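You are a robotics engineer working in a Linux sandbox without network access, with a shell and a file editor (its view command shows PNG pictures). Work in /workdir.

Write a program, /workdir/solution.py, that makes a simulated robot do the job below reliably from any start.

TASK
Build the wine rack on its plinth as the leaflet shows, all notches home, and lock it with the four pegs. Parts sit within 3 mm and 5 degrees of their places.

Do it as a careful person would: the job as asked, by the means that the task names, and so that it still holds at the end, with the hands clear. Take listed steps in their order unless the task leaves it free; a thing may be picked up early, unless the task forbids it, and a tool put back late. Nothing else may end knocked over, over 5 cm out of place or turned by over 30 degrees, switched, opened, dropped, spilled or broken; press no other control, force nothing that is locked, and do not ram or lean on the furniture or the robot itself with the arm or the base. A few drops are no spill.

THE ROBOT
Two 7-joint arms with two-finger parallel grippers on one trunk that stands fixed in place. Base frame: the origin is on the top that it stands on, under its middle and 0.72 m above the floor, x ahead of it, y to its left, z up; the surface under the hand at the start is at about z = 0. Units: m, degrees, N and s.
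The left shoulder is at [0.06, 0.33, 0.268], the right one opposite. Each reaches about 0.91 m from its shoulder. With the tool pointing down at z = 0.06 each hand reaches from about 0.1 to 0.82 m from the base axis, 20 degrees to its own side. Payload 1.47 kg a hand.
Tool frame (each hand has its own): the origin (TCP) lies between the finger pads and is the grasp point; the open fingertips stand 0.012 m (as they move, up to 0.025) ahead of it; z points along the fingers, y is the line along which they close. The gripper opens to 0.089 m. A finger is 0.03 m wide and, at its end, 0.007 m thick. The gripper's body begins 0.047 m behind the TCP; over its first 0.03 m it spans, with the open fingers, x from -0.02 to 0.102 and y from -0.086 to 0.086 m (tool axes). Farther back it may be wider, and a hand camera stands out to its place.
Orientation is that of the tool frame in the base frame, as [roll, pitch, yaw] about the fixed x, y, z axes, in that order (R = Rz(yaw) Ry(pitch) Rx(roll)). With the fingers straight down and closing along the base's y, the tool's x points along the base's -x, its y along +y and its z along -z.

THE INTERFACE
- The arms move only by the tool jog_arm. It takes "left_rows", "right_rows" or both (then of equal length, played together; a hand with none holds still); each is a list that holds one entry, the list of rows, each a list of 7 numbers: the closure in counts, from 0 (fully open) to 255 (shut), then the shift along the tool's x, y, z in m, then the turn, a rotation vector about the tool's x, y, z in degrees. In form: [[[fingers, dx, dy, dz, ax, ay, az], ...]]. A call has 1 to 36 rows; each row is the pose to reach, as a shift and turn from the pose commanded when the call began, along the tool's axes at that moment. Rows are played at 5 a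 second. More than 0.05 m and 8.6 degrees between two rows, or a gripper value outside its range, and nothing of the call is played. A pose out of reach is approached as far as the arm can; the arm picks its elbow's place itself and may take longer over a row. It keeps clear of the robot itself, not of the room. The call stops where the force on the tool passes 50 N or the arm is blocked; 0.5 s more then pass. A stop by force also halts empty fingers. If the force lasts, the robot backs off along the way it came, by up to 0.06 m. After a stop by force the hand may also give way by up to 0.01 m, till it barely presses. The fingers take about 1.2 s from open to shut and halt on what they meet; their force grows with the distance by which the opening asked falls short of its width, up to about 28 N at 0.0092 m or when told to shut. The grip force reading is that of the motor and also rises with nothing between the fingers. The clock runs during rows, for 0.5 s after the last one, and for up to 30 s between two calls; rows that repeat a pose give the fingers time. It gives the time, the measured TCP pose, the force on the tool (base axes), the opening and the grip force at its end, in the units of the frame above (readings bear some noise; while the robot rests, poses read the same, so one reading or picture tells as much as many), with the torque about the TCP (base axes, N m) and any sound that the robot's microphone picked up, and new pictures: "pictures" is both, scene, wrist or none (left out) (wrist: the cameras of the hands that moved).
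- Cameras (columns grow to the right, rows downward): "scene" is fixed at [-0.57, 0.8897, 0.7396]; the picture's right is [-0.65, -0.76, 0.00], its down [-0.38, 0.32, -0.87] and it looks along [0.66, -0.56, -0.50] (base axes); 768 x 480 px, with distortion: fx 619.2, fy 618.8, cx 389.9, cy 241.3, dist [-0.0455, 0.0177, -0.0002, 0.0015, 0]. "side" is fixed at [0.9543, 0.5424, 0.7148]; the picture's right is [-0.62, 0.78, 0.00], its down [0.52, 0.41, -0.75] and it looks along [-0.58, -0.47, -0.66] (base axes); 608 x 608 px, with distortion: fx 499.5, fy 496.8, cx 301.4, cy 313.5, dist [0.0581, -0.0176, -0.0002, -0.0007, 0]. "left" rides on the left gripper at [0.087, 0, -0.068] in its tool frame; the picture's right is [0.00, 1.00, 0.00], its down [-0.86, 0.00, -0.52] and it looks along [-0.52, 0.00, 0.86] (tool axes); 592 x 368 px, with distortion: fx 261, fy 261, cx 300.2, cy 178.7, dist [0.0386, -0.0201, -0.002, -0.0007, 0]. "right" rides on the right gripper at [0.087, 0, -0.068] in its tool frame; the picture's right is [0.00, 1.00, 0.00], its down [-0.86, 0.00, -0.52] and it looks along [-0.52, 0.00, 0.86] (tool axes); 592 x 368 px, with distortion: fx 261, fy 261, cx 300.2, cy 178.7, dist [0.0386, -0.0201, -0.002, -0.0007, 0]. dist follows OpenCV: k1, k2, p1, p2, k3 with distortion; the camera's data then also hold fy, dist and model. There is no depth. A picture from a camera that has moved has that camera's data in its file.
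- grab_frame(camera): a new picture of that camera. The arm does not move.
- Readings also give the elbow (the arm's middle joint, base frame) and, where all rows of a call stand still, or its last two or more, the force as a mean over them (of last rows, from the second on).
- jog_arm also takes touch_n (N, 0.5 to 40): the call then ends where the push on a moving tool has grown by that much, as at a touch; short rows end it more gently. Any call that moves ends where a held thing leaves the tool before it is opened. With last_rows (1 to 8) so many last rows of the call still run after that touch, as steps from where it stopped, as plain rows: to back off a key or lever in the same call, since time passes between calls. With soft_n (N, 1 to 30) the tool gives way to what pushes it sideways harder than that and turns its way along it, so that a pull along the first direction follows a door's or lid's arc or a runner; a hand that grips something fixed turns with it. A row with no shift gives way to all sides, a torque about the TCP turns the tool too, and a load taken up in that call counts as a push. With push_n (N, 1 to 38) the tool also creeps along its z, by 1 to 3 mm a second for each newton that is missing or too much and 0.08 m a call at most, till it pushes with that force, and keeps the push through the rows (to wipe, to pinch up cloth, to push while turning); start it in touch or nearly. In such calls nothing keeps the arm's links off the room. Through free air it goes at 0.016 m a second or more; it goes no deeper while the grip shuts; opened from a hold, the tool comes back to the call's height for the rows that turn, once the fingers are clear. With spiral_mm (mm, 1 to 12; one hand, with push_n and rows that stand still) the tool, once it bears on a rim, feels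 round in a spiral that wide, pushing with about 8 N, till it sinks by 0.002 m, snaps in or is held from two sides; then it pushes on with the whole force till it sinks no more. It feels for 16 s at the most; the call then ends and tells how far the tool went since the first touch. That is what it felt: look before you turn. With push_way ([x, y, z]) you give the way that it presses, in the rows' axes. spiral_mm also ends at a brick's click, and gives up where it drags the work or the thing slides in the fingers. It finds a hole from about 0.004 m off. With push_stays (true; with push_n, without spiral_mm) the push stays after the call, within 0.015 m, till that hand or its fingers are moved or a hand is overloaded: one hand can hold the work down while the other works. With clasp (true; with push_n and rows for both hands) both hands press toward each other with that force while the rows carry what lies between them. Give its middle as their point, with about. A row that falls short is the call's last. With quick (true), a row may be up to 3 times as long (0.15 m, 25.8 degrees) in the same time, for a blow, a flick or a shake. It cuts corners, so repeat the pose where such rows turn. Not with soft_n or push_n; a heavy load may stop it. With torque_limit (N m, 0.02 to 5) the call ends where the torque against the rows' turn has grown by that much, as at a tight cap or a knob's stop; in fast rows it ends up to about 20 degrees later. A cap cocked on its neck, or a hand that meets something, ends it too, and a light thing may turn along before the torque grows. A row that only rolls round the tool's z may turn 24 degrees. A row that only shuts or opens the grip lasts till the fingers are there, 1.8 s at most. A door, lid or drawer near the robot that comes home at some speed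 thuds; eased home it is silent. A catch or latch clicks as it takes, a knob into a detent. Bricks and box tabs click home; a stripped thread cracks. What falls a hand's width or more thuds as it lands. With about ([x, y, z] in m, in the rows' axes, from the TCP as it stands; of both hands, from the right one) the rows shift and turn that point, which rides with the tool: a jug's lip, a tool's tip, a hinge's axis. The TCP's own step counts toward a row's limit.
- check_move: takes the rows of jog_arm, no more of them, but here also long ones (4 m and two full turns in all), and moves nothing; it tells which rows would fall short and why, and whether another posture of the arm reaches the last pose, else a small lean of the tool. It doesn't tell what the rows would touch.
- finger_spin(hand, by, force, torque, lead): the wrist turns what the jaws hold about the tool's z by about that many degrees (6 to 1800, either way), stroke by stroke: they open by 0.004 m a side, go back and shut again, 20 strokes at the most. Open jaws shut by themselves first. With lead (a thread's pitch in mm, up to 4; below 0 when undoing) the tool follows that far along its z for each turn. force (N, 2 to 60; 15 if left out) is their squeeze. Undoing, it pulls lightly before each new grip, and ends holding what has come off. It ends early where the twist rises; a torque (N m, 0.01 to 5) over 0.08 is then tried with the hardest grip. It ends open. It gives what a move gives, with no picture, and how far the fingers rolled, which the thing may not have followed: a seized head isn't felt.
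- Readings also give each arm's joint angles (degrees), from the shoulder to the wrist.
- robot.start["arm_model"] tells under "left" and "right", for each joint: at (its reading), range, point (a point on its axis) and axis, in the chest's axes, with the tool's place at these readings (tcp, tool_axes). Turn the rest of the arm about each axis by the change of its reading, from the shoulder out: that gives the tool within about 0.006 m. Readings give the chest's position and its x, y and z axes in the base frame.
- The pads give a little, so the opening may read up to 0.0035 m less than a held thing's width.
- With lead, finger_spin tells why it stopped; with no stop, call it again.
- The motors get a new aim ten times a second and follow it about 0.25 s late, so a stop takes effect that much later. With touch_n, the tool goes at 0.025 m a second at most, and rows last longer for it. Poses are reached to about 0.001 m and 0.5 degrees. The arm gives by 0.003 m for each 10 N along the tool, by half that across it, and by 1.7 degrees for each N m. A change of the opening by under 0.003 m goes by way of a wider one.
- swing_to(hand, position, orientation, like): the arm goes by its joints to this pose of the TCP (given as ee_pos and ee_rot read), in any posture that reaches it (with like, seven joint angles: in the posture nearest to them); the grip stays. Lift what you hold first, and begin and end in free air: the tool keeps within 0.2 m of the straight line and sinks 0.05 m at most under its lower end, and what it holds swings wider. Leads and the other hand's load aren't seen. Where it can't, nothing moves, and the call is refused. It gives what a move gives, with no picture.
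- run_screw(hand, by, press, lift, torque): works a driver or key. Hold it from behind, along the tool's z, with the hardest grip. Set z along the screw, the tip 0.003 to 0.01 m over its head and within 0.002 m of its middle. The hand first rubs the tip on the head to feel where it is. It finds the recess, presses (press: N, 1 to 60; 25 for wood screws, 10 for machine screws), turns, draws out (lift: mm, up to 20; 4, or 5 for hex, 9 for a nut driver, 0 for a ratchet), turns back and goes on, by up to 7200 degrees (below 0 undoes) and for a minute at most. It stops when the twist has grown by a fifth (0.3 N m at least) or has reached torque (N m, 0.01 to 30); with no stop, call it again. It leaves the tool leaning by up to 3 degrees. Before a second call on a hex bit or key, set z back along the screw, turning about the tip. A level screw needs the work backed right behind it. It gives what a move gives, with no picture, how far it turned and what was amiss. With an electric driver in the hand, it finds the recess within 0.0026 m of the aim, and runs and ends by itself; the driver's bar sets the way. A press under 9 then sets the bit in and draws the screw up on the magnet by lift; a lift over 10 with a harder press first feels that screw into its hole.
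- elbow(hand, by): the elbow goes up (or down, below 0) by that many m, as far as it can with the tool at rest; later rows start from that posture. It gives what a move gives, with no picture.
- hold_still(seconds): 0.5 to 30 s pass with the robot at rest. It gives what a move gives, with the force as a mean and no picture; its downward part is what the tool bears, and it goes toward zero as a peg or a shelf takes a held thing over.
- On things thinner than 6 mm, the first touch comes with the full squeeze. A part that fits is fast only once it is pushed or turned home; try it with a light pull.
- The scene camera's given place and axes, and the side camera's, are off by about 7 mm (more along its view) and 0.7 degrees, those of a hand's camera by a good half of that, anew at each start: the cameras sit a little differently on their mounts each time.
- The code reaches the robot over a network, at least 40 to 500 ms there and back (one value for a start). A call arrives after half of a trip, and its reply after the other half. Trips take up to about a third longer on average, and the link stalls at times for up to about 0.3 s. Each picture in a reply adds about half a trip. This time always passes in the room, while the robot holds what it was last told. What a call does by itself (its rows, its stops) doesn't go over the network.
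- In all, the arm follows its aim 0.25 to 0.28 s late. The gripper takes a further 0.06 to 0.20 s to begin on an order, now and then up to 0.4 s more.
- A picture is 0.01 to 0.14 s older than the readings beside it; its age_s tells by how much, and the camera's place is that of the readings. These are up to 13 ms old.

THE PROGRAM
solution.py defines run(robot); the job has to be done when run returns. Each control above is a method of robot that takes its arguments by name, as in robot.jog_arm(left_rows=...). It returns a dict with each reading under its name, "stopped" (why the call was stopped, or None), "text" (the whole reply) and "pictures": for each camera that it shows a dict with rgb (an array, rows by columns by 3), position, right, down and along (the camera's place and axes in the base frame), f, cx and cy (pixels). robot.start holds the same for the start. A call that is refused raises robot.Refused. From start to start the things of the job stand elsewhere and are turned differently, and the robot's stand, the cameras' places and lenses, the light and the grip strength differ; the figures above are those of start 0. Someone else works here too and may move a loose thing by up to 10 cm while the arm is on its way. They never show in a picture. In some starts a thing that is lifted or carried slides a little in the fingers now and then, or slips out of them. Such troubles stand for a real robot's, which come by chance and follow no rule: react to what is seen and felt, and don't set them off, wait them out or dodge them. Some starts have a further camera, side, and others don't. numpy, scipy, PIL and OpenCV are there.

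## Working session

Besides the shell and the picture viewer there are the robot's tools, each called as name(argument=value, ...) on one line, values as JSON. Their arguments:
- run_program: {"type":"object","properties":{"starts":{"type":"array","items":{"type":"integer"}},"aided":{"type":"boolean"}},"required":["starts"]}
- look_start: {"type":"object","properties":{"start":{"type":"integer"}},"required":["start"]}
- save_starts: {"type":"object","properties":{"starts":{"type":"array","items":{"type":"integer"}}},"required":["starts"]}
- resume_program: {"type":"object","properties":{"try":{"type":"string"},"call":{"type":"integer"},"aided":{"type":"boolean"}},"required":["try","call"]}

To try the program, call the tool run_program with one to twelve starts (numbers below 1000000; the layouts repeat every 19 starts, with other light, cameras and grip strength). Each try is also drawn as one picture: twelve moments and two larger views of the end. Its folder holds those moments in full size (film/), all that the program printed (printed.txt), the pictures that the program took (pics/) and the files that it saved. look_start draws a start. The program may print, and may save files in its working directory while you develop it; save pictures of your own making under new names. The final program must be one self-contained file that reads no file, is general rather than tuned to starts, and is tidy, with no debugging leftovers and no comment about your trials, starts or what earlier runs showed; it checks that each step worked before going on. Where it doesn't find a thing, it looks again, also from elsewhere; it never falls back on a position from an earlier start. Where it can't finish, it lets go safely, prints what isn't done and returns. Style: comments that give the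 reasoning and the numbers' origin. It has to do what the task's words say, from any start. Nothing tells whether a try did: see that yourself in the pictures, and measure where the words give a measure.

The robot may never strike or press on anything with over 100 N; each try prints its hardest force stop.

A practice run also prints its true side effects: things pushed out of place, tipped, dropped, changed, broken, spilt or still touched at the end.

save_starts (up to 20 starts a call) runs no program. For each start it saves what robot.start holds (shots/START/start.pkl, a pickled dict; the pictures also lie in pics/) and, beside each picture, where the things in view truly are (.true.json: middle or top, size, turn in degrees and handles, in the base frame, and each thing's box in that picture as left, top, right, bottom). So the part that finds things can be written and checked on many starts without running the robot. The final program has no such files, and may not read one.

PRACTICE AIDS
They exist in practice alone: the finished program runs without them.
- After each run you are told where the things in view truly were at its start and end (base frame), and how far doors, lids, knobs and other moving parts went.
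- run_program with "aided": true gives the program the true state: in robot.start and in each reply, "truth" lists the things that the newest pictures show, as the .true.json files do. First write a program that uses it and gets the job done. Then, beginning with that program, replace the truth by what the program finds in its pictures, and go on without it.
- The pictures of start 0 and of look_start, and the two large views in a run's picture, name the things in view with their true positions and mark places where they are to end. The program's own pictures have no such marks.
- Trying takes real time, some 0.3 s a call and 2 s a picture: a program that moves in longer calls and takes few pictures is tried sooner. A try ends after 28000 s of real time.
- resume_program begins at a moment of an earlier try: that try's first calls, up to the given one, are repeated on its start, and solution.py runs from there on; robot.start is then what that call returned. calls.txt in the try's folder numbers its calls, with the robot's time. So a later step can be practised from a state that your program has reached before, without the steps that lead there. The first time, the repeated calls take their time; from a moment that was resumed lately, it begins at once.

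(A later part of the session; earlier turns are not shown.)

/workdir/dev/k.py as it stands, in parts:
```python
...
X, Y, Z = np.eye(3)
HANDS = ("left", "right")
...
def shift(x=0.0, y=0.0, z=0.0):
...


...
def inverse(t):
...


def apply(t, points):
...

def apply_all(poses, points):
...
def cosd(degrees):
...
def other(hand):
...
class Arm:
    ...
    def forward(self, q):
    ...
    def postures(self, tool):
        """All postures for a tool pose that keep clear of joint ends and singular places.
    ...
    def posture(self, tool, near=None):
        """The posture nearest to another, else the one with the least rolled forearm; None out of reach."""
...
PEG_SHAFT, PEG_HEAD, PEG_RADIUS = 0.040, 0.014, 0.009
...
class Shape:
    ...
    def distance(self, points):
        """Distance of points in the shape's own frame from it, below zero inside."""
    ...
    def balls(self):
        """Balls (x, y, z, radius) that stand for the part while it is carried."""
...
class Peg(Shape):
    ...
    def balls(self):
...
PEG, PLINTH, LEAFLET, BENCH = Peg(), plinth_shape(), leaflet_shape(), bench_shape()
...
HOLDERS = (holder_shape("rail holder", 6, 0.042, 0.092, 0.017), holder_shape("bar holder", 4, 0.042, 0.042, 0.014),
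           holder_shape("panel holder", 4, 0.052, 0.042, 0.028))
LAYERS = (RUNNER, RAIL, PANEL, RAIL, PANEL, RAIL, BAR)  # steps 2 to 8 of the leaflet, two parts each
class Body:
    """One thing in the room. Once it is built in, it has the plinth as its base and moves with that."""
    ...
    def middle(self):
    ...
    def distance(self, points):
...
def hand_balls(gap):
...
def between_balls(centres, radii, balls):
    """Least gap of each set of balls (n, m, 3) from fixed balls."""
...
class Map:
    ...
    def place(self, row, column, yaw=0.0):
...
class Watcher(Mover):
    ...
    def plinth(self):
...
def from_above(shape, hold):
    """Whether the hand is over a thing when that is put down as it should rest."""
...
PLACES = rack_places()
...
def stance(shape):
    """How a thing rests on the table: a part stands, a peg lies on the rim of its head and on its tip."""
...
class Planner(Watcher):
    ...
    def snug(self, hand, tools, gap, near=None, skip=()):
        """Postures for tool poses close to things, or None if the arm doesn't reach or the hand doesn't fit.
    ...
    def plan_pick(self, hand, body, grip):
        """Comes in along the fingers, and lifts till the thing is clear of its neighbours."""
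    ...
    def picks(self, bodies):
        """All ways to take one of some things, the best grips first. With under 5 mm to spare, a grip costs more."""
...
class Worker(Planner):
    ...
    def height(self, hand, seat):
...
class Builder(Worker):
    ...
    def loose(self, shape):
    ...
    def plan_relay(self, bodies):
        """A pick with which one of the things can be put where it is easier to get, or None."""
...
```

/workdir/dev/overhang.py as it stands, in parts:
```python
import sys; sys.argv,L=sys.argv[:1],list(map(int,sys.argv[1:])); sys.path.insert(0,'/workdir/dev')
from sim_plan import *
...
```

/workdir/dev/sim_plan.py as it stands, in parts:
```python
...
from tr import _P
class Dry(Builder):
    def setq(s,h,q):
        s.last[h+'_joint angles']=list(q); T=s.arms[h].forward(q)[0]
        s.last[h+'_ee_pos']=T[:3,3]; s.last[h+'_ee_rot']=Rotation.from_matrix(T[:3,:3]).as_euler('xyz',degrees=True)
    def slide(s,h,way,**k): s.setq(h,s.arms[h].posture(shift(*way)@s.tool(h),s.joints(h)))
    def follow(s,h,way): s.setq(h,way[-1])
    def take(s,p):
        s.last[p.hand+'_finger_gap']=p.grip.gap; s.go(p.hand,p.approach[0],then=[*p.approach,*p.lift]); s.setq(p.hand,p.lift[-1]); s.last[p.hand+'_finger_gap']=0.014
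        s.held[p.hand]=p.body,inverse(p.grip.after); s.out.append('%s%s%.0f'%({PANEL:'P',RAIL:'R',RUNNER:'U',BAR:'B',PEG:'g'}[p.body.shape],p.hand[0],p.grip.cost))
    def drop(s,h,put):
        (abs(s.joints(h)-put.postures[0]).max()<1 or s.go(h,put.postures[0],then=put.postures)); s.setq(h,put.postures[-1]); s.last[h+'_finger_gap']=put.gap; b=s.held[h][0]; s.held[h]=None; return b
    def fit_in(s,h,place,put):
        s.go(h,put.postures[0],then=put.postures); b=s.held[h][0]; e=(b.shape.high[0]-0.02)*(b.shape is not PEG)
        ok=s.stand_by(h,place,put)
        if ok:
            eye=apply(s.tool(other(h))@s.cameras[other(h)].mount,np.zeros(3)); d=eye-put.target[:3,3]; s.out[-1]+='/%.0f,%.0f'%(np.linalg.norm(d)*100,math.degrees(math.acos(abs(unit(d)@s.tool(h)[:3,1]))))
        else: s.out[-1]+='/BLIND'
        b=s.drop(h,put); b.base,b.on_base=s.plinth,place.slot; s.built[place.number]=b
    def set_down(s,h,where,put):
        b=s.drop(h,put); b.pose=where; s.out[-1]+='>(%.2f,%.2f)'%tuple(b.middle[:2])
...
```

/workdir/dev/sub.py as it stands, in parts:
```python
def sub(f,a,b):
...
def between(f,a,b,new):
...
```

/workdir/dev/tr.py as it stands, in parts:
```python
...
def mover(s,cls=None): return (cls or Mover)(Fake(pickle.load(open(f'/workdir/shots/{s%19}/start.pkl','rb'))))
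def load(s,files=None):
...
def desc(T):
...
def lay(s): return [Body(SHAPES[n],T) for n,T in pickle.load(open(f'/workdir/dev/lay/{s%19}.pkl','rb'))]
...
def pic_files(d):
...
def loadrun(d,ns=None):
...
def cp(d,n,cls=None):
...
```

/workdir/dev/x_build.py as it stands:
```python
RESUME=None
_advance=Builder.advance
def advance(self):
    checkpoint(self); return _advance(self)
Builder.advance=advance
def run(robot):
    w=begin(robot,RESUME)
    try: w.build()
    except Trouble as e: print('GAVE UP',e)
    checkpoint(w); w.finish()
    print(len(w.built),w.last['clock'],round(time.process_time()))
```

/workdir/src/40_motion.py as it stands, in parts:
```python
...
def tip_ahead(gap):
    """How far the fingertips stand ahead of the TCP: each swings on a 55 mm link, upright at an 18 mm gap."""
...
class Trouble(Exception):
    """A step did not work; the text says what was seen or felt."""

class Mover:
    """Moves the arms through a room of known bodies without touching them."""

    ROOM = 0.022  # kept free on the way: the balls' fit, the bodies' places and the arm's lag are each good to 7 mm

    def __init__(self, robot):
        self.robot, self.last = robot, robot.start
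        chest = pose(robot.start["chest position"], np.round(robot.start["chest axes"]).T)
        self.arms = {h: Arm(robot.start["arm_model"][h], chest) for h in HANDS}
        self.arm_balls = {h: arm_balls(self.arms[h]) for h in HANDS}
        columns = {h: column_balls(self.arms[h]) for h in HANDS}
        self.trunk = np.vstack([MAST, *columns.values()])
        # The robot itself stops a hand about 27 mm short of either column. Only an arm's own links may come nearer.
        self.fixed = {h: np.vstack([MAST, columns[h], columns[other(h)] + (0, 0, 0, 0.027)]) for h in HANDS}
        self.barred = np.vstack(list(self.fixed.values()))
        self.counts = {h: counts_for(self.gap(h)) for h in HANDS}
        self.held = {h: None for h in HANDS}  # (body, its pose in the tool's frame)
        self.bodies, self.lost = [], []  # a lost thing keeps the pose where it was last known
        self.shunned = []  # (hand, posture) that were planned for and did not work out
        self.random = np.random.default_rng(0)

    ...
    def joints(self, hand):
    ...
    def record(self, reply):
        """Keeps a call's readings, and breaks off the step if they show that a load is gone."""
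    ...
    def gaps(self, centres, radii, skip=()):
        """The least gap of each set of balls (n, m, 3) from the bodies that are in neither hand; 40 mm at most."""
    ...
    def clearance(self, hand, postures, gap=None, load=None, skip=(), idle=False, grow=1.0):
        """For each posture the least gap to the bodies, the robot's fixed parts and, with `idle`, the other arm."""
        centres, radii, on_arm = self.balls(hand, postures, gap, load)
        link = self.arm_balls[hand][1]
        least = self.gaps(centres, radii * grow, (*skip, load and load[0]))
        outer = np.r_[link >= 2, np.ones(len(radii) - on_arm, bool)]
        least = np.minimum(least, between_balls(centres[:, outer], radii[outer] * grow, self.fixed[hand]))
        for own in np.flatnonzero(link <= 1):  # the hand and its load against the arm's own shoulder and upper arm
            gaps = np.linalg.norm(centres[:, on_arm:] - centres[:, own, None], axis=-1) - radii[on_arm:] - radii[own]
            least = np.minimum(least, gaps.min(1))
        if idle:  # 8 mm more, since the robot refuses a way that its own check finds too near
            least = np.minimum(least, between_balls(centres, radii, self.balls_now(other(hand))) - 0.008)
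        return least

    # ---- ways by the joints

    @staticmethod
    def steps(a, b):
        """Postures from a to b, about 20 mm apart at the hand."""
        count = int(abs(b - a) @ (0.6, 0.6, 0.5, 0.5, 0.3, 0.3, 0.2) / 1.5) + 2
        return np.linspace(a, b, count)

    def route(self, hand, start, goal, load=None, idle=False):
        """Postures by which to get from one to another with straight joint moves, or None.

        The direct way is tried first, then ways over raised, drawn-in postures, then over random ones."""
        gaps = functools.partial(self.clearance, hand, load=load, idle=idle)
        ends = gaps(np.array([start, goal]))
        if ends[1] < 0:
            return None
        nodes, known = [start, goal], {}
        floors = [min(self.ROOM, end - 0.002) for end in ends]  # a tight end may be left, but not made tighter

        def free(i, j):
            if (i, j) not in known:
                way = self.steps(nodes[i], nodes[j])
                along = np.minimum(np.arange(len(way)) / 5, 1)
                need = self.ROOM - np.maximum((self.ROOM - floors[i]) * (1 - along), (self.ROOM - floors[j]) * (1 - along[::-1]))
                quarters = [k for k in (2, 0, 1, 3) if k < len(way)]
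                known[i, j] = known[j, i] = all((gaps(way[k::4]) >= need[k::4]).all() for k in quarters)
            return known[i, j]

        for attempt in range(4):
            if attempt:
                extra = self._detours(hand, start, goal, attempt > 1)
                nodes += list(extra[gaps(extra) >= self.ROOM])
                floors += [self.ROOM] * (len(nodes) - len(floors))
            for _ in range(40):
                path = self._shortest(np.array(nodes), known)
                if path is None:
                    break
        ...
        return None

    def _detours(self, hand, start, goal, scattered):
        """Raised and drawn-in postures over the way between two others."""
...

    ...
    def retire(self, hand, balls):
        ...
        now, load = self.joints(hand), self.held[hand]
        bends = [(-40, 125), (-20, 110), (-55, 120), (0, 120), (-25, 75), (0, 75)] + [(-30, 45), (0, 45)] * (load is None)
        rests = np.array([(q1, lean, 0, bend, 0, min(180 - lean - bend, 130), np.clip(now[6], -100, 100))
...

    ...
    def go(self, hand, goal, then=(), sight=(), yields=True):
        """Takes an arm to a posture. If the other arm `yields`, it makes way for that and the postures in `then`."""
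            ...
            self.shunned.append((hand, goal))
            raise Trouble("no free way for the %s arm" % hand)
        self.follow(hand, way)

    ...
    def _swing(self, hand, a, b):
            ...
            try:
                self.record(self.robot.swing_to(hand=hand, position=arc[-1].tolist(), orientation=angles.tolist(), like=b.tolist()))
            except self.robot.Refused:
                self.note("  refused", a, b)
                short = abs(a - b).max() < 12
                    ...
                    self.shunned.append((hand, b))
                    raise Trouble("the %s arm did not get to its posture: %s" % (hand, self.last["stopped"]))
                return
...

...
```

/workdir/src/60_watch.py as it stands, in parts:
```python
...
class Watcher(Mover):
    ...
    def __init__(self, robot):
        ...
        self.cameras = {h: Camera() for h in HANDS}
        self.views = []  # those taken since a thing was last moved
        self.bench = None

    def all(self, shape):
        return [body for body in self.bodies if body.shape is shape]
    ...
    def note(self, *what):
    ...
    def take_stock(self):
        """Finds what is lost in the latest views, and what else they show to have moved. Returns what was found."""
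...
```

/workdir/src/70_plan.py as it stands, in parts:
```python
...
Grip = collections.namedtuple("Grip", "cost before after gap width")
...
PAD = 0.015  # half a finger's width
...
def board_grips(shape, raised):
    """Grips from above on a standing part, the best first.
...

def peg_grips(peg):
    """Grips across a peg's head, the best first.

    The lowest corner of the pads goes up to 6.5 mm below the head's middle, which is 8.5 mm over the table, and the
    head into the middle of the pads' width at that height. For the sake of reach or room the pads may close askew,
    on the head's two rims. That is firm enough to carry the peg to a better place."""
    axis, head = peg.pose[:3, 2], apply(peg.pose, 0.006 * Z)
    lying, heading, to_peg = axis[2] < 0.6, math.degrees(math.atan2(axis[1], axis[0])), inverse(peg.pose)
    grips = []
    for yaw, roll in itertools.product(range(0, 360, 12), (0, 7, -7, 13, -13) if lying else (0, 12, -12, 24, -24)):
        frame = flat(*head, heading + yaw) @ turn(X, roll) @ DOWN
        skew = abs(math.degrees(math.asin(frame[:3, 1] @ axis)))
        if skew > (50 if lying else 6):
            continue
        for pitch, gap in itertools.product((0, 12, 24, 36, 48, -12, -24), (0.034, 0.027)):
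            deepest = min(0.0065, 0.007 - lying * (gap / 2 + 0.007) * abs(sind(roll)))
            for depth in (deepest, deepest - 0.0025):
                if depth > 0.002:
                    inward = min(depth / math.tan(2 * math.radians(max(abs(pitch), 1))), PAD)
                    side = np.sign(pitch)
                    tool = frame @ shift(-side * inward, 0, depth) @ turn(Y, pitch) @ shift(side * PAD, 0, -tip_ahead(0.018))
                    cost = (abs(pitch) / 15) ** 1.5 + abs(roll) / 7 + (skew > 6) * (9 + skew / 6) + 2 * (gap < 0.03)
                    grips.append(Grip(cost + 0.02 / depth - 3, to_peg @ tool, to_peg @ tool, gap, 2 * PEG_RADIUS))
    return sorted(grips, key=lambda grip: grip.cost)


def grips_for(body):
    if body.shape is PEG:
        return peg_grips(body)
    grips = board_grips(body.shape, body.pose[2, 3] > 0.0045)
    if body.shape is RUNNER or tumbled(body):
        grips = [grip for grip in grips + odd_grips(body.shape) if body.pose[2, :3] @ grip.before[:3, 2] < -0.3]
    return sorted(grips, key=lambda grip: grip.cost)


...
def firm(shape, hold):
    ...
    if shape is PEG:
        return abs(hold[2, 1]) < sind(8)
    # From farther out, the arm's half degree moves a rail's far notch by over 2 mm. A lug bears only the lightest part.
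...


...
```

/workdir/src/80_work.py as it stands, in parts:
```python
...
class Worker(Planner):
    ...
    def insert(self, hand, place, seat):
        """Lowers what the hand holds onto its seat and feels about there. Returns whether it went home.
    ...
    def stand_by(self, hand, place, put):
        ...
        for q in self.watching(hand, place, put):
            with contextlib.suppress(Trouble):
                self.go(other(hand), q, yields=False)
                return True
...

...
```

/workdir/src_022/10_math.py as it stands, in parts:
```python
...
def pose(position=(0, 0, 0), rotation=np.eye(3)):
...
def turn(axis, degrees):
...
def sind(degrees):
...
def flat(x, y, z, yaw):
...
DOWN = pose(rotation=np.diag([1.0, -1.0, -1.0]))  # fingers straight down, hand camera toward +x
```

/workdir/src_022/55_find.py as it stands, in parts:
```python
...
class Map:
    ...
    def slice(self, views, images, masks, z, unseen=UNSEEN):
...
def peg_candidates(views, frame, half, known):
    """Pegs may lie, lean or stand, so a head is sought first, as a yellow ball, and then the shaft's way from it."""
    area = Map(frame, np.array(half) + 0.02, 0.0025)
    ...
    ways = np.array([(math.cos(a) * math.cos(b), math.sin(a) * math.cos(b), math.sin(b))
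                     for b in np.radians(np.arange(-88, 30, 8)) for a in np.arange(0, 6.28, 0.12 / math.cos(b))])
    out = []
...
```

```bash
cd /workdir && cp -r src src_027 && cat dev/sub.py && cat > /tmp/e.py <<'E'
import sys; sys.path.insert(0,'/workdir/dev')
from sub import *
sub('40_motion.py','''class Mover:
    """Moves the arms''','''class Blocked(Trouble):
    """An arm did not get to where it was to go; all else is as it was."""


class Mover:
    """Moves the arms''')
sub('40_motion.py','raise Trouble("no free way for the %s arm" % hand)','raise Blocked("no free way for the %s arm" % hand)')
sub('40_motion.py','raise Trouble("the %s arm did not get to its posture: %s"','raise Blocked("the %s arm did not get to its posture: %s"')
sub('60_watch.py','''                with contextlib.suppress(Trouble):
                    self.go(hand, q, sight''','''                with contextlib.suppress(Blocked):
                    self.go(hand, q, sight''')
sub('80_work.py','''            with contextlib.suppress(Trouble):
                self.go(other(hand), q, yields=False)''','''            with contextlib.suppress(Blocked):
                self.go(other(hand), q, yields=False)''')
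sub('60_watch.py','''        self.bench = None

''','''
''')
sub('40_motion.py','''        self.shunned = []  # (hand''','''        self.bench = None
        self.shunned = []  # (hand''')
sub('40_motion.py','''        The direct way is tried first, then ways over raised, drawn-in postures, then over random ones."""''','''        The direct way is tried first, then ever wider detours."""''')
sub('40_motion.py','''        for attempt in range(4):
            if attempt:
                extra = self._detours(hand, start, goal, attempt > 1)
                nodes += list(extra[gaps(extra) >= self.ROOM])
                floors += [self.ROOM] * (len(nodes) - len(floors))
''','''        for extra in self._detours(hand, start, goal, load):
            if len(extra):
                nodes += list(extra[gaps(extra) >= self.ROOM])
                floors += [self.ROOM] * (len(nodes) - len(floors))
''')
between('40_motion.py','    def _detours(','    @staticmethod\n    def _shortest','''    def _detours(self, hand, start, goal, load):
        """Sets of postures over the way between two others: none, then raised ones, drawn-in ones and random ones.

        A load is kept low and well over the bench for as long as that can be, so that it takes no harm should it fall."""
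        arm = self.arms[hand]

        def over_bench(postures):
            middles = apply_all(arm.forward(postures), apply(load[1], load[0].shape.middle[None]) if load else Z[None])[:, 0]
            return (abs(apply(inverse(self.bench.pose), middles)[:, :2]) < (0.54, 0.28)).all(1) | (load is None)

        yield []
        for rises in ((0.05, 0.11), (0.18, 0.27, 0.36)):
            way = np.linspace(start, goal, 4)
            raised = [arm.posture(shift(z=rise) @ tool, q) for q, tool in zip(way, arm.forward(way)) for rise in rises]
            yield np.array([q for q in raised if q is not None])
        bends = (-10, 90), (-25, 115), (-45, 135), (10, 60)
        for attempt in range(4):
            extra = [[q[0], lean, 0, bend, q[4] * (attempt == 0), 180 - lean - bend, q[6]]
                     for q in np.linspace(start, goal, 3) for lean, bend in bends]
            if attempt:
                extra = np.array(extra * 2) + self.random.normal(size=(24, 7)) * (25, 12, 0, 12, 10, 20, 50)
            extra = np.clip(extra, arm.limits[:, 0] + 8, arm.limits[:, 1] - 8)
            extra[:, 5] = np.clip(extra[:, 5], 30, 135)
            yield extra[over_bench(extra)] if attempt < 2 else extra

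''')
sub('40_motion.py','''        bends = [(-40, 125), (-20, 110), (-55, 120), (0, 120), (-25, 75), (0, 75)] + [(-30, 45), (0, 45)] * (load is None)''',
'''        # With the upper arm upright, the first and third joint would share an axis and the robot could trade them.
        bends = [(-40, 125), (-20, 110), (-55, 120), (12, 110), (-25, 75), (12, 70)] + [(-30, 50), (12, 45)] * (load is None)''')
sub('40_motion.py','''                self.record(self.robot.swing_to(hand=hand, position=arc[-1].tolist(), orientation=angles.tolist(), like=b.tolist()))
''','''                self.record(self.robot.swing_to(hand=hand, position=arc[-1].tolist(), orientation=angles.tolist(), like=b.tolist()))
                self.note("   hop", hand, a.round(), b.round(), (self.joints(hand) - b).round())
''')
E
python3 /tmp/e.py && dev/build.sh dev/x_common.py dev/x_build.py && sed -i 's/^class Dry(Builder):/class Dry(Builder):\n    def note(s,*a): pass/' dev/sim_plan.py; time (python3 dev/overhang.py 8 0 1 > /tmp/o1.txt & python3 dev/overhang.py 7 5 16 > /tmp/o2.txt; wait); cat /tmp/o1.txt /tmp/o2.txt
```

```text
def sub(f,a,b):
    f='/workdir/src/'+f if not f.startswith('dev') else '/workdir/'+f
    s=open(f).read(); assert s.count(a)==1,(f,a,s.count(a)); open(f,'w').write(s.replace(a,b))
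def between(f,a,b,new):
    f='/workdir/src/'+f if not f.startswith('dev') else '/workdir/'+f
    s=open(f).read(); assert s.count(a)==1,(f,a,s.count(a)); i=s.index(a); j=s.index(b,i+1) if b else len(s); open(f,'w').write(s[:i]+new+s[j:])
8 18 gl0 in18/18 z9 L46|>(0.36,0.02) gl9 in17/17 z12 L48|>(0.36,0.26) Ul2 in21/21 z12 L54| Ul8 in11/11 z12 L33| Rl2 in26/26 z37 L69| Rl2 in26/26 z21 L46| Pl1 in26/26 z19 L61| Pl1 in26/26 z19 L16| Rr2 in26/26 z22 L50| Rr3 in26/26 z21 L52| Pl1 in26/26 z28 L52| Pl1 in26/26 z26 L30| Rr2 in26/26 z34 L67| Rr4 in14/14 z49 L89| Bl1 in32/33 z34 L77| Bl1 in12/12 z35 L58| gr0 in18/18 z51 L72| gr0 in20/20 z47 L65| gl0 in17/17 z39 L53| gl7 in12/22 z59 L106|
0 18 Ur2 in14/14 z18 L86| Ul6 in11/11 z39 L113| Rr2 in25/26 z11 L40| Rr2 in26/26 z13 L39| Pr1 in26/26 z21 L31| Pr1 in22/26 z22 L56| Rr2 in26/26 z23 L53| Rr2 in26/26 z23 L51| Pr1 in26/26 z27 L22| Pr1 in23/26 z39 L74| Rl2 in24/26 z34 L66| Rr5 in24/24 z36 L58| Br1 in33/34 z34 L40| Br1 in28/34 z44 L83| gl0 in23/23 z37 L50| gr0 in12/21 z40 L69| gr1 in13/14 z48 L107| gl3 in21/21 z35 L62|
1 18 gl2 in16/16 z7 L20|>(0.61,-0.02) Ul2 in23/23 z12 L32| Ul2 in10/10 z21 L64| Rl2 in23/23 z29 L55| Rl2 in26/26 z16 L54| Pl1 in26/26 z19 L27| Pl1 in10/10 z20 L33| Rr2 in26/26 z25 L61| Rr2 in23/23 z20 L44| Pl1 in10/10 z29 L47| Pl1 in26/26 z27 L41| Rr2 in23/23 z33 L63| Rr6 in15/15 z44 L91| Bl5 in10/10 z39 L65| Bl7 in13/13 z36 L47| gr0 in30/34 z47 L74| gr0 in8/8 z38 L56| gl1 in11/11 z35 L47| gl1 in22/22 z46 L74|
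7 18 Ul2 in22/23 z12 L55| Ul5 in13/13 z11 L34| Rl2 in26/26 z15 L42| Rl2 in26/26 z22 L47| Pl1 in26/26 z22 L61| Pl1 in26/26 z19 L13| Rr2 in26/26 z24 L52| Rr2 in26/26 z25 L46| Pl1 in26/26 z28 L50| Pl1 in26/26 z25 L28| Rr2 in26/26 z35 L51| Rr3 in26/26 z34 L69| Bl1 in30/33 z33 L66| Bl1 in17/17 z33 L49| gl2 in27/27 z47 L61| gr2 in15/15 z52 L81| gl5 in29/29 z60 L81| gr13 in18/18 z47 L58|
5 18 Ul2 in31/31 z18 L30| Ur4 in14/16 z18 L79| Rl2 in24/28 z10 L42| Rl2 in28/28 z21 L49| Pr1 in20/24 z21 L60| Pl1 in26/26 z22 L21| Rl2 in26/28 z25 L57| Rl2 in22/28 z35 L68| Pl1 in26/26 z34 L38| Pl1 in23/24 z38 L67| Rl2 in28/28 z35 L55| Rl2 in28/28 z33 L61| Bl1 in18/18 z33 L46| Bl2 in30/32 z39 L79| gl1 in17/17 z38 L61| gl4 in9/25 z41 L98| gr5 in8/8 z36 L94| in8/8 z36 L43| gl30 in7/7 z42 L177|>(0.36,-0.27) gl0 in21/21 z46 L60|
16 18 gl2 in18/18 z10 L33|>(0.35,0.07) gl25 in18/18 z10 L36|>(0.35,0.23) gl19 in10/10 z13 L46|>(0.43,-0.08) Ul2 in19/19 z13 L54| Ul2 in24/24 z9 L27| Rl2 in26/26 z22 L47| Rr2 in26/26 z15 L41| Pl1 in26/26 z22 L60| Pl1 in26/26 z19 L15| Rr2 in26/26 z22 L52| Rr3 in26/26 z23 L48| Pl1 in26/26 z28 L50| Pl1 in26/26 z25 L29| Rr2 in26/26 z34 L56| Rr4 in15/15 z50 L93| Bl1 in33/33 z34 L76| Bl10 in15/15 z33 L44| gr0 in18/18 z46 L61| gr0 in18/18 z38 L55| gr0 in20/20 z36 L50| gr1 in16/26 z75 L162|
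real	3m0.593s
user	5m11.584s
sys	0m19.423s
```

```bash
cd /workdir && cat > /tmp/a.py <<'E'
import sys; sys.path.insert(0,'/workdir/dev')
from tr import *
for d in sorted(glob.glob('runs/0[12][0-9]_*'),key=lambda d:int(d.split('start')[1])%19):
    r=os.path.basename(d)
    if r[:3] not in('021','022','027'): continue
    s=int(r.split('start')[1]); cps=sorted(int(os.path.basename(f)[:-4]) for f in glob.glob(d+'/cp/*.pkl'))
    if not cps: continue
    w=cp(r,cps[0]); h=w.all(HOLDERS[0])
    print(r,s%19,desc(w.bench.pose),'| holder in bench',desc(inverse(w.bench.pose)@h[0].pose) if h else '')
E
python3 /tmp/a.py
```

```text
022_start57 0 (335.2 -50.7 0.2 | -0.06 -0.03 -89.99) | holder in bench (-390.2 -6.8 0.2 | -0.04 -0.06 90.01)
022_start58 1 (563.9 149.9 0.1 | -0.06 -0.02 89.98) | holder in bench (-390.0 -7.4 0.2 | 0.03 -0.03 90.02)
022_start40 2 (335.8 -149.6 0.2 | -0.05 0.03 -90.02) | holder in bench (-390.2 -7.5 -0.1 | -0.01 -0.07 90.10)
021_start22 3 (336.4 151.2 0.1 | 0.09 0.14 -89.94) | holder in bench (-390.5 -6.7 -0.3 | -0.19 0.10 90.02)
027_start41 3 (336.0 149.5 0.0 | 0.02 -0.04 -89.96) | holder in bench (-389.9 -7.0 0.4 | -0.02 0.01 90.01)
022_start42 4 (336.4 -49.9 -0.0 | -0.03 0.01 -89.97) | holder in bench (-390.2 -7.3 0.0 | -0.03 -0.03 90.03)
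021_start23 4 (335.8 -51.1 0.1 | 0.00 -0.08 -89.97) | holder in bench (-390.0 -6.9 0.5 | -0.00 -0.01 89.99)
022_start43 5 (335.7 149.5 -0.1 | 0.03 -0.04 -90.01) | holder in bench (-389.9 -6.8 0.5 | -0.00 0.01 90.03)
021_start24 5 (337.0 149.9 -0.0 | 0.10 0.02 -89.96) | holder in bench (-390.2 -7.2 0.1 | -0.10 0.07 89.98)
027_start62 5 (335.9 150.2 0.0 | 0.03 0.07 -89.93) | holder in bench (-390.2 -6.7 -0.1 | -0.09 0.01 90.02)
021_start25 6 (663.3 150.1 -0.1 | 0.07 0.02 90.00) | holder in bench (-390.1 -7.4 0.1 | -0.06 0.07 90.05)
027_start44 6 (663.9 150.4 0.2 | -0.01 -0.02 89.92) | holder in bench (-390.6 -7.8 0.1 | -0.02 0.01 90.07)
021_start26 7 (564.6 150.2 0.1 | -0.05 -0.13 90.04) | holder in bench (-389.5 -6.5 0.8 | 0.06 -0.04 89.98)
021_start27 8 (564.9 149.2 0.1 | -0.04 0.03 89.99) | holder in bench (-390.2 -6.5 0.0 | -0.04 -0.01 90.00)
027_start46 8 (564.5 150.2 0.1 | -0.11 0.01 90.00) | holder in bench (-390.0 -7.2 0.1 | -0.01 -0.12 90.00)
021_start28 9 (564.2 149.6 0.3 | 0.02 -0.04 90.01) | holder in bench (-390.2 -6.8 0.1 | 0.06 0.04 90.03)
022_start47 9 (564.0 149.8 0.0 | 0.04 0.00 90.05) | holder in bench (-389.7 -6.7 0.3 | -0.02 0.04 89.97)
027_start66 9 (564.4 149.8 0.1 | -0.04 -0.00 90.01) | holder in bench (-389.9 -6.7 0.2 | -0.00 -0.02 90.04)
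022_start48 10 (335.1 -126.3 0.1 | 0.04 0.01 -89.98) | holder in bench (-366.2 -6.5 0.1 | -0.03 0.03 89.96)
027_start67 10 (335.2 -149.8 -0.0 | 0.02 -0.08 -90.01) | holder in bench (-389.4 -6.5 0.7 | 0.04 0.03 90.00)
021_start30 11 (563.7 150.0 0.1 | 0.01 -0.03 89.97) | holder in bench (-389.9 -7.1 0.4 | 0.01 0.02 90.03)
021_start31 12 (563.6 150.2 0.1 | 0.00 -0.00 89.98) | holder in bench (-390.0 -7.0 0.3 | -0.04 0.00 90.03)
027_start51 13 (336.5 149.6 0.1 | 0.03 -0.04 -89.95) | holder in bench (-389.9 -6.9 0.3 | -0.03 0.03 89.98)
021_start32 13 (335.1 150.2 0.1 | -0.08 0.01 -89.90) | holder in bench (-390.2 -6.7 0.2 | -0.09 -0.00 89.98)
027_start52 14 (564.2 126.4 0.3 | -0.07 -0.07 89.98) | holder in bench (-365.3 -7.1 0.4 | 0.02 -0.04 90.02)
022_start33 14 (564.0 150.0 0.2 | -0.01 -0.04 89.96) | holder in bench (-390.1 -7.1 0.3 | 0.03 0.00 90.02)
027_start53 15 (335.8 -150.6 0.1 | -0.01 -0.11 -89.96) | holder in bench (-389.6 -7.4 0.6 | 0.03 0.00 90.00)
022_start34 15 (336.4 -149.8 0.0 | 0.07 0.05 -89.94) | holder in bench (-390.3 -7.0 0.0 | -0.02 0.04 89.96)
022_start35 16 (563.6 150.1 0.1 | 0.04 -0.06 89.97) | holder in bench (-390.1 -6.7 0.4 | 0.01 0.07 90.01)
027_start54 16 (564.4 149.8 0.1 | -0.03 0.07 89.98) | holder in bench (-390.3 -6.9 -0.1 | -0.09 -0.01 90.02)
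022_start36 17 (335.9 -235.6 0.3 | 0.02 -0.02 -89.93) | holder in bench (-375.7 -6.6 0.2 | 0.00 -0.01 89.95)
027_start55 17 (336.0 -249.3 0.1 | 0.01 0.03 -89.95) | holder in bench (-389.8 -6.9 0.2 | -0.02 0.01 89.92)
022_start37 18 (614.0 -200.0 0.1 | -0.04 -0.03 90.01) | holder in bench (-390.2 -7.3 0.2 | 0.05 -0.00 90.00)
027_start56 18 (614.4 -199.3 0.1 | -0.11 -0.06 90.03) | holder in bench (-389.7 -7.5 0.5 | 0.05 -0.14 90.04)
```

```bash
cd /workdir && cat > /tmp/e.py <<'E'
import sys; sys.path.insert(0,'/workdir/dev')
from sub import *
between('40_motion.py','    def _detours(','    @staticmethod\n    def _shortest','''    def _detours(self, hand, start, goal):
        """Sets of postures over the way between two others: none, then raised ones, drawn-in ones and random ones.

        In this order a load stays as low as it can, and over the bench, which matters should it fall."""
        arm, way = self.arms[hand], np.linspace(start, goal, 4)
        yield []
        for rises in ((0.06, 0.12), (0.19, 0.28, 0.37)):
            raised = [arm.posture(shift(z=rise) @ tool, q) for q, tool in zip(way, arm.forward(way)) for rise in rises]
            yield np.array([q for q in raised if q is not None])
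        bends = (-10, 90), (-25, 115), (-45, 135), (10, 60)
        for scattered in (False, True, True):
            extra = [[q[0], lean, 0, bend, q[4] * (not scattered), 180 - lean - bend, q[6]]
                     for q in np.linspace(start, goal, 3) for lean, bend in bends]
            if scattered:
                extra = np.array(extra * 2) + self.random.normal(size=(24, 7)) * (25, 12, 0, 12, 10, 20, 50)
            extra = np.clip(extra, arm.limits[:, 0] + 8, arm.limits[:, 1] - 8)
            extra[:, 5] = np.clip(extra[:, 5], 30, 135)
            yield extra

''')
sub('40_motion.py','self._detours(hand, start, goal, load)','self._detours(hand, start, goal)')
sub('40_motion.py','''        outer = np.r_[link >= 2''','''        if load:  # it gets 15 mm more room underneath, since it may slide down in the fingers
            carried = slice(-len(load[0].shape.balls), None)
            least = np.minimum(least, self.gaps(centres[:, carried] - 0.025 * Z, radii[carried], (*skip, load[0])) + 0.01)
        outer = np.r_[link >= 2''')
sub('40_motion.py','''        self.bench = None
''','')
sub('60_watch.py','''        self.views = []  # those taken since a thing was last moved
''','''        self.views = []  # those taken since a thing was last moved
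        self.bench = None

''')
sub('55_find.py','np.arange(-88, 30, 8)','np.arange(-88, 89, 8)')
sub('55_find.py','"""Pegs may lie, lean or stand, so','"""Pegs may lie, lean or stand on either end, so')
between('70_plan.py','def peg_grips(peg):','def grips_for','''def peg_grips(peg):
    """Grips across a peg's head or, only to carry it to a better place, across its shaft.

    The lowest corner of the pads goes up to 6.5 mm below the peg's axis and stays 1.5 mm over the table, and the peg
    comes into the middle of the pads' width at that height. For the sake of reach or room the pads may also close
    askew, on the head's two rims; that too is only for carrying."""
    axis, to_peg, grips = peg.pose[:3, 2], inverse(peg.pose), []
    lying, heading = abs(axis[2]) < 0.6, math.degrees(math.atan2(axis[1], axis[0]))
    rolls = (0, 7, -7, 13, -13) if lying else (0, 12, -12, 24, -24)
    for (along, width, gaps), yaw, roll in itertools.product(
            ((0.006, 2 * PEG_RADIUS, (0.034, 0.027)), (-0.03, 0.007, (0.021,))), range(0, 360, 12), rolls):
        point = apply(peg.pose, along * Z)
        frame = flat(*point, heading + yaw) @ turn(X, roll) @ DOWN
        skew = abs(math.degrees(math.asin(frame[:3, 1] @ axis)))
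        if skew > (50 if lying and along > 0 else 13 if lying else 6):
            continue
        for pitch, gap in itertools.product((0, 12, 24, 36, 48, -12, -24), gaps):
            deepest = min(0.0065, max(point[2], width / 2 + 0.001) - 0.0015 - (gap / 2 + 0.007) * abs(sind(roll)))
            for depth in (deepest, deepest - 0.0025):
                inward, side = min(depth / math.tan(2 * math.radians(max(abs(pitch), 1))), PAD), np.sign(pitch)
                tool = to_peg @ frame @ shift(-side * inward, 0, depth) @ turn(Y, pitch) @ shift(side * PAD, 0, -tip_ahead(width))
                if depth > 0.002 and (along > 0 or head_beside_pads(tool) > 0.012):
                    cost = (abs(pitch) / 15) ** 1.5 + abs(roll) / 7 + (skew > 6) * (9 + skew / 6) + 2 * (gap < 0.03)
                    grips.append(Grip(cost + 0.02 / depth - 3 + 20 * (along < 0), tool, tool, gap, width))
    return grips


def head_beside_pads(hold):
    """How far the middle of a peg's head lies beyond the edges of the pads, for the tool's pose in the peg's frame."""
    x, _, z = apply(inverse(hold), 0.006 * Z)
    return max(abs(x) - PAD, z - tip_ahead(0.018))


''')
sub('70_plan.py','''    if body.shape is PEG:
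        return peg_grips(body)
    grips = board_grips(body.shape, body.pose[2, 3] > 0.0045)
''','''    """The grips that may do for a thing as it lies or stands, the best first."""
    grips = peg_grips(body) if body.shape is PEG else board_grips(body.shape, body.pose[2, 3] > 0.0045)
''')
sub('70_plan.py','return abs(hold[2, 1]) < sind(8)','return abs(hold[2, 1]) < sind(8) and head_beside_pads(hold) < 0.003')
E
python3 /tmp/e.py && sed -n 1,40p src/10_math.py && grep -n "self.bench = None" -B3 -A3 src/60_watch.py
```

```text
import collections
import contextlib
import functools
import itertools
import math

import cv2
import numpy as np
from scipy.linalg import block_diag
from scipy.spatial.transform import Rotation

X, Y, Z = np.eye(3)
HANDS = ("left", "right")


# ---------------------------------------------------------------- poses
# A pose is a 4 x 4 matrix; lengths are in metres, angles in degrees unless a name says otherwise.

def pose(position=(0, 0, 0), rotation=np.eye(3)):
    t = np.eye(4)
    t[:3, :3], t[:3, 3] = rotation, position
    return t


def shift(x=0.0, y=0.0, z=0.0):
    return pose((x, y, z))


def turn(axis, degrees):
    return pose(rotation=cv2.Rodrigues(np.asarray(axis, float) * math.radians(degrees))[0])


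def twist(v):
    """The pose for a small motion: v holds a shift and a rotation vector in radians."""
    return pose(v[:3], cv2.Rodrigues(np.array(v[3:], float))[0])


def untwist(t):
    return np.r_[t[:3, 3], Rotation.from_matrix(t[:3, :3]).as_rotvec()]

31-        super().__init__(robot)
32-        self.cameras = {h: Camera() for h in HANDS}
33-        self.views = []  # those taken since a thing was last moved
34:        self.bench = None
35-
36-
37-    def all(self, shape):
```

```bash
cd /workdir && cat > /tmp/e.py <<'E'
import sys; sys.path.insert(0,'/workdir/dev')
from sub import *
sub('60_watch.py','''        self.bench = None


''','''        self.bench = None

''')
sub('70_plan.py','''    for (along, width, gaps), yaw, roll in itertools.product(
            ((0.006, 2 * PEG_RADIUS, (0.034, 0.027)), (-0.03, 0.007, (0.021,))), range(0, 360, 12), rolls):
''','''    # Where along the axis, how high that is on a peg that lies on the table, the width there, and the openings.
    places = (0.006, 0.0095, 2 * PEG_RADIUS, (0.034, 0.027)), (-0.03, 0.0055, 0.007, (0.021,))
    for (along, height, width, gaps), yaw, roll in itertools.product(places, range(0, 360, 12), rolls):
''')
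sub('70_plan.py','max(point[2], width / 2 + 0.001) - 0.0015 -','max(point[2], height) - 0.0025 -')
sub('70_plan.py','and stays 1.5 mm over the table','and stays 2.5 mm over the table')
E
python3 /tmp/e.py; dev/build.sh dev/x_common.py dev/x_build.py; cat > /tmp/a.py <<'E'
import sys,time; sys.path.insert(0,'/workdir/dev')
from tr import *
d='/workdir/runs/027_start46'
w=cp('027_start46',628); w.note=lambda *a:print(*[desc(x) if getattr(x,'shape',0)==(4,4) else x for x in a])
w.views=loadrun(d,[n for n in sorted(pic_files(d)) if 628<n<=644])
print(w.take_stock(),w.lost)
for p in w.loose(PEG): print(desc(p.pose),len(grips_for(p)))
t=time.time()
pk=w.plan_relay(w.loose(PEG)[-1:]); print(time.time()-t, pk and (pk.hand,pk.grip.cost,desc(pk.grip.before),pk.grip.width,desc(pk.body.pose@pk.grip.before)))
E
python3 /tmp/a.py
```

```text
found peg at (0.185, 0.179, 0.026) 0.6394687 0.6526454759141006 166
  review plinth at (0.545, 0.135, 0.009) 0.6288437859080308 1104 0.5972280295103942 (0.5 0.9 -0.5 | 0.47 -0.09 0.10)
  review peg at (0.389, 0.090, 0.007) 0.6705242115433214 169 0.5986090763433294 (-0.8 0.1 -1.1 | 0.01 0.04 -0.00)
  review peg at (0.185, 0.179, 0.026) 0.6551716091867024 166 0.5980020274041443 (-0.0 -0.1 0.0 | 0.02 0.02 -0.01)
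[<k.Body object at 0x7fd77e549b00>] []
(396.2 79.4 8.3 | -84.06 0.25 -146.07) 1548
(184.2 178.4 13.3 | 177.42 -0.04 -72.98) 1260
1.04437255859375 None
```

```bash
cd /workdir && cat >> /tmp/a.py <<'E'
b=w.loose(PEG)[-1]; ps=w.picks([b]); print(len(ps))
import collections
c=collections.Counter()
for h,_,g in ps:
    at=b.pose@g.before; balls=hand_balls(g.gap); cen=apply_all([at],balls[:,:3])
    free=w.gaps(cen,balls[:,3]*1.27)[0]; free2=w.gaps(cen,balls[:,3]*1.27,[b])[0]
    if free2>0:
        c[h,g.width,free>0,from_above(PEG,g.after),len(w.arms[h].postures(at))>0,w.snug(h,[at],g.gap) is not None,w.plan_pick(h,b,g) is not None]+=1
        if h=='left': print(desc(at),g.width,round(free,4),round(between_balls(cen,balls[:,3]*1.27,w.barred)[0],3),[w.arms[x].postures(at).round() for x in HANDS])
for k_,v in c.items(): print(k_,v)
E
python3 /tmp/a.py | tail -40
```

```text
found peg at (0.185, 0.179, 0.026) 0.6394687 0.6526454759141006 166
  review plinth at (0.545, 0.135, 0.009) 0.6288437859080308 1104 0.5972280295103942 (0.5 0.9 -0.5 | 0.47 -0.09 0.10)
  review peg at (0.389, 0.090, 0.007) 0.6705242115433214 169 0.5986090763433294 (-0.8 0.1 -1.1 | 0.01 0.04 -0.00)
  review peg at (0.185, 0.179, 0.026) 0.6551716091867024 166 0.5980020274041443 (-0.0 -0.1 0.0 | 0.02 0.02 -0.01)
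[<k.Body object at 0x7f8542d49b00>] []
(396.2 79.4 8.3 | -84.06 0.25 -146.07) 1548
(184.2 178.4 13.3 | 177.42 -0.04 -72.98) 1260
1.043393611907959 None
2520
```

```bash
cd /workdir && cat > dev/peg_cover.py <<'E'
# share of fallen pegs (rolled till they touch something) for which a pick exists
import sys,time; sys.path.insert(0,'/workdir/dev')
from tr import *
def cases(w,n,seed):
    r=np.random.default_rng(seed); out=[]; B=PEG.balls*(1,1,1,1)
    def gap(T): return w.gaps(apply_all([T],B[:,:3]),B[:,3],[w.bench])[0],w.bench.distance(apply(T,B[:,:3])*(1,1,0)+0.02*Z)-B[:,3]
    def free(T):
        a,b=gap(T); l=apply(inverse(w.bench.pose),T[:3,3]); return a>0 and b.min()>0.0 and between_balls(apply_all([T],B[:,:3]),B[:,3],w.trunk)[0]>0
    while len(out)<n:
        p=apply(w.plinth.pose,r.normal(size=3)*(0.2,0.15,0)); yaw=r.uniform(0,360); T=flat(*p[:2],0,yaw)@stance(PEG)
        if not free(T) or w.plinth.distance(p[None]+0.01*Z)[0]<0: continue
        a=r.uniform(0,6.28); d=np.array([np.cos(a),np.sin(a),0])*0.001; hit=False
        for i in range(int(r.exponential(100))):
            if not free(shift(*d)@T): hit=True; break
            T=shift(*d)@T
        if hit: out.append(T)
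    return out
def world(s):
    w=mover(s,Builder); w.last=dict(w.last); w.bodies=[b for b in lay(s) if b.shape is not PEG and b.shape not in LAYERS]; w.bench=w.all(BENCH)[0]
    w.bodies+=[Body(p.shape,w.plinth.pose@p.slot,w.plinth) for p in PLACES if p.shape is not PEG]; return w
if __name__=='__main__':
  for s in map(int,sys.argv[1:]):
    w=world(s); res={}; t=time.time()
    for T in cases(w,40,s):
        b=Body(PEG,T); near=min((x for x in w.bodies),key=lambda x:x.distance(apply(T,PEG.balls[:,:3])*(1,1,0)+(0.006 if x is not w.bench else 0.02)*Z).min()); w.bodies.append(b)
        pk=next(filter(None,(w.plan_pick(*o) for o in w.picks([b]) if from_above(PEG,o[2].after))),None)
        w.bodies.remove(b); res.setdefault(near.shape.name,[]).append('-' if pk is None else 'h' if pk.grip.width>0.016 else 's' if pk.grip.width<0.01 else 'f')
    print(s,'%.0fs'%(time.time()-t),{k_:''.join(sorted(v)) for k_,v in res.items()},flush=True)
E
(python3 dev/peg_cover.py 8 1 > /tmp/o1.txt & python3 dev/peg_cover.py 0 5 > /tmp/o2.txt; wait); cat /tmp/o1.txt /tmp/o2.txt
```

```text
8 43s {'bar holder': 'hhhs', 'plinth': '----hhhhssss', 'panel holder': '--hhh', 'rail holder': 'hhhsss', 'peg block': '-----', 'leaflet': '--hhs', 'bench': '--h'}
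1 76s {'plinth': '------hhhhhhs', 'bench': '------hh', 'peg block': '----hhhh', 'panel holder': 'hhh', 'leaflet': '-hhs', 'bar holder': 'hh', 'rail holder': 'hh'}
0 54s {'rail holder': '-hhhhhs', 'leaflet': '--h', 'plinth': '-----hhhhhhsssss', 'peg block': 'hhhs', 'panel holder': 'hh', 'bar holder': '-hh', 'bench': '----h'}
5 78s {'peg block': 's', 'plinth': '---hhhhhhhhhs', 'bar holder': 'hhh', 'panel holder': 'hhhhhs', 'bench': '---------s', 'rail holder': 'hhh', 'leaflet': '---h'}
```

```bash
cd /workdir && cat > /tmp/e.py <<'E'
import sys; sys.path.insert(0,'/workdir/dev')
from sub import *
between('70_plan.py','def peg_grips(peg):','def head_beside_pads','''def peg_grips(peg):
    """Grips across a peg's head.

    The lowest corner of the pads goes up to 6.5 mm below the head's middle, which is 9 mm over the table, and the
    head into the middle of the pads' width at that height. For the sake of reach or room the pads may close askew,
    on the head's two rims. That is firm enough to carry the peg to a better place."""
    axis, head = peg.pose[:3, 2], apply(peg.pose, 0.006 * Z)
    lying, heading, to_peg = axis[2] < 0.6, math.degrees(math.atan2(axis[1], axis[0])), inverse(peg.pose)
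    grips = []
    for yaw, roll in itertools.product(range(0, 360, 12), (0, 7, -7, 13, -13) if lying else (0, 12, -12, 24, -24)):
        frame = flat(*head, heading + yaw) @ turn(X, roll) @ DOWN
        skew = abs(math.degrees(math.asin(frame[:3, 1] @ axis)))
        if skew > (50 if lying else 6):
            continue
        for pitch, gap in itertools.product((0, 12, 24, 36, 48, -12, -24), (0.034, 0.027)):
            deepest = min(0.0065, 0.007 - lying * (gap / 2 + 0.007) * abs(sind(roll)))
            for depth in (deepest, deepest - 0.0025):
                if depth > 0.002:
                    inward = min(depth / math.tan(2 * math.radians(max(abs(pitch), 1))), PAD)
                    side = np.sign(pitch)
                    tool = frame @ shift(-side * inward, 0, depth) @ turn(Y, pitch) @ shift(side * PAD, 0, -tip_ahead(0.018))
                    cost = (abs(pitch) / 15) ** 1.5 + abs(roll) / 7 + (skew > 6) * (9 + skew / 6) + 2 * (gap < 0.03)
                    grips.append(Grip(cost + 0.02 / depth - 3, to_peg @ tool, to_peg @ tool, gap, 2 * PEG_RADIUS))
    return grips


def odd_peg_grips(peg):
    """Grips with any bit of the pads' ends, to fetch a peg that has rolled against something: on the head's rims,
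    on the shaft, or on the head's two faces, over the shaft."""
    axis, to_peg, grips = peg.pose[:3, 2], inverse(peg.pose), []
    heading = math.degrees(math.atan2(axis[1], axis[0]))
    holds = ((0.006, 0, 2 * PEG_RADIUS, 0, 46), (-0.022, 0, 0.007, 0, 31), (-0.034, 0, 0.007, 0, 31), (0.007, 0.0065, PEG_HEAD, 59, 90))
    for (along, over, width, least, most), yaw in itertools.product(holds, range(0, 360, 15)):
        frame = flat(*apply(peg.pose, along * Z) + over * Z, heading + yaw) @ DOWN
        if least <= abs(math.degrees(math.asin(frame[:3, 1] @ axis))) <= most:
            for pitch, aside, depth in itertools.product((0, 20, 40, 54, -15, -24, -32), (0, 5, -5, 10, -10), (2, 4)):
                tool = frame @ turn(Y, pitch) @ shift(aside / 1000, 0, depth / 1000 - tip_ahead(width))
                lowest = apply(tool, [(x, 0, tip_ahead(width)) for x in (-PAD, PAD)])[:, 2].min()
                if lowest > 0.0015 and (along > 0 or head_beside_pads(to_peg @ tool) > 0.012):
                    cost = 40 + abs(pitch) / 15 + abs(aside) / 3 + 8 / depth + 1000 * over
                    grips.append(Grip(cost, to_peg @ tool, to_peg @ tool, width + 0.01, width))
    return grips


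''')
sub('70_plan.py','grips = peg_grips(body) if body.shape is PEG else','grips = peg_grips(body) + odd_peg_grips(body) if body.shape is PEG else')
E
python3 /tmp/e.py; dev/build.sh dev/x_common.py dev/x_build.py; sed -i "s/'h' if pk.grip.width>0.016/('h' if pk.grip.cost<40 else 'o') if pk.grip.width>0.016/" dev/peg_cover.py; (python3 dev/peg_cover.py 8 1 > /tmp/o1.txt & python3 dev/peg_cover.py 0 5 > /tmp/o2.txt; wait); cat /tmp/o1.txt /tmp/o2.txt; python3 /tmp/a.py | tail -12 | cut -c1-200
```

```text
8 70s {'bar holder': 'hhhh', 'plinth': '---fffhhhhss', 'panel holder': '-fhhh', 'rail holder': 'hhhhhs', 'peg block': '-----', 'leaflet': '-ffhh', 'bench': '--h'}
1 112s {'plinth': '----ffhhhhhhs', 'bench': '-----fhh', 'peg block': '---hhhhs', 'panel holder': 'hhh', 'leaflet': 'hhhs', 'bar holder': 'hh', 'rail holder': 'hh'}
0 89s {'rail holder': 'fhhhhhh', 'leaflet': '-fh', 'plinth': '-------fffhhhhhh', 'peg block': 'hhhh', 'panel holder': 'hh', 'bar holder': 'fhh', 'bench': '---fh'}
5 123s {'peg block': 's', 'plinth': '--ffhhhhhhhhh', 'bar holder': 'hhh', 'panel holder': 'hhhhhs', 'bench': '--------ff', 'rail holder': 'hhh', 'leaflet': '-ffh'}
(209.9 180.1 52.6 | -180.00 -54.00 -177.09) 0.007 0.0047 0.099 [array([], shape=(0, 7), dtype=float64), array([[  56.,   51.,    0.,   81.,   40.,   89., -143.]])]
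('left', 0.007, np.True_, np.False_, True, True, True) 21
('right', 0.007, np.True_, np.False_, True, True, True) 23
('left', 0.007, np.True_, np.False_, True, False, False) 1
('left', 0.007, np.True_, np.True_, False, False, False) 17
('right', 0.007, np.True_, np.True_, True, True, False) 11
('left', 0.007, np.True_, np.False_, True, True, False) 4
('right', 0.007, np.True_, np.False_, True, True, False) 4
('left', 0.007, np.True_, np.False_, False, False, False) 3
('left', 0.007, np.True_, np.True_, True, False, False) 5
('right', 0.007, np.True_, np.True_, True, False, False) 11
('right', 0.007, np.True_, np.False_, True, False, False) 2
```

```bash
cd /workdir && cp src/70_plan.py /tmp/70_variant2.py && cat > /tmp/e.py <<'E'
import sys; sys.path.insert(0,'/workdir/dev')
from sub import *
between('70_plan.py','def odd_peg_grips(peg):','def head_beside_pads','''def odd_peg_grips(peg):
    """Grips with any bit of the pads' ends, to fetch a peg that has rolled against something: on the head's rims,
    on the shaft, or on the head's two faces, over the shaft. The pads' lowest corner stays 2 mm over the table."""
    axis, to_peg, grips = peg.pose[:3, 2], inverse(peg.pose), []
    heading = math.degrees(math.atan2(axis[1], axis[0]))
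    holds = ((0.006, 0, 2 * PEG_RADIUS, 0, 46), (-0.02, 0, 0.007, 0, 46), (-0.033, 0, 0.007, 0, 46), (0.007, 0.0065, PEG_HEAD, 59, 90))
    for (along, over, width, least, most), yaw in itertools.product(holds, range(0, 360, 15)):
        frame, tip = flat(*apply(peg.pose, along * Z) + over * Z, heading + yaw) @ DOWN, tip_ahead(width)
        if least <= abs(math.degrees(math.asin(frame[:3, 1] @ axis))) <= most:
            for pitch, aside in itertools.product((0, 15, 30, 42, 54, -15, -24, -32), (0, 0.006, -0.006, 0.013, -0.013)):
                tool = frame @ turn(Y, pitch) @ shift(aside)
                depth = min((apply(tool, [-PAD * X, PAD * X])[:, 2].min() - 0.002) / cosd(pitch), 0.002 if over else 0.006)
                tool = to_peg @ tool @ shift(z=depth - tip)
                if depth > 0.0008 and (along > 0 or head_beside_pads(tool) > 0.012):
                    grips.append(Grip(40 + abs(pitch) / 15 + 300 * abs(aside) + 0.008 / depth, tool, tool, width + 0.01, width))
    return grips


''')
E
python3 /tmp/e.py; dev/build.sh dev/x_common.py dev/x_build.py; (python3 dev/peg_cover.py 8 1 > /tmp/o1.txt & python3 dev/peg_cover.py 0 5 > /tmp/o2.txt; wait); cat /tmp/o1.txt /tmp/o2.txt; python3 /tmp/a.py | grep -v "^(" | cut -c1-200
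```

```text
8 91s {'bar holder': 'hhhh', 'plinth': '-fffhhhhssss', 'panel holder': '-fhhh', 'rail holder': 'hhhhhs', 'peg block': '----s', 'leaflet': 'ffhhs', 'bench': '--h'}
1 131s {'plinth': '---fffhhhhhhs', 'bench': '----fhhs', 'peg block': '--hhhhss', 'panel holder': 'hhh', 'leaflet': 'hhhs', 'bar holder': 'hh', 'rail holder': 'hh'}
0 118s {'rail holder': 'hhhhhhs', 'leaflet': 'ffh', 'plinth': '-ffhhhhhhsssssss', 'peg block': 'hhhh', 'panel holder': 'hh', 'bar holder': 'fhh', 'bench': '---fh'}
5 148s {'peg block': 's', 'plinth': '-ffhhhhhhhhhs', 'bar holder': 'hhh', 'panel holder': 'hhhhhs', 'bench': '------ffff', 'rail holder': 'hhh', 'leaflet': '-hss'}
found peg at (0.185, 0.179, 0.026) 0.6394687 0.6526454759141006 166
  review plinth at (0.545, 0.135, 0.009) 0.6288437859080308 1104 0.5972280295103942 (0.5 0.9 -0.5 | 0.47 -0.09 0.10)
  review peg at (0.389, 0.090, 0.007) 0.6705242115433214 169 0.5986090763433294 (-0.8 0.1 -1.1 | 0.01 0.04 -0.00)
  review peg at (0.185, 0.179, 0.026) 0.6551716091867024 166 0.5980020274041443 (-0.0 -0.1 0.0 | 0.02 0.02 -0.01)
[<k.Body object at 0x7f30488f1b00>] []
5.399761915206909 None
9578
```

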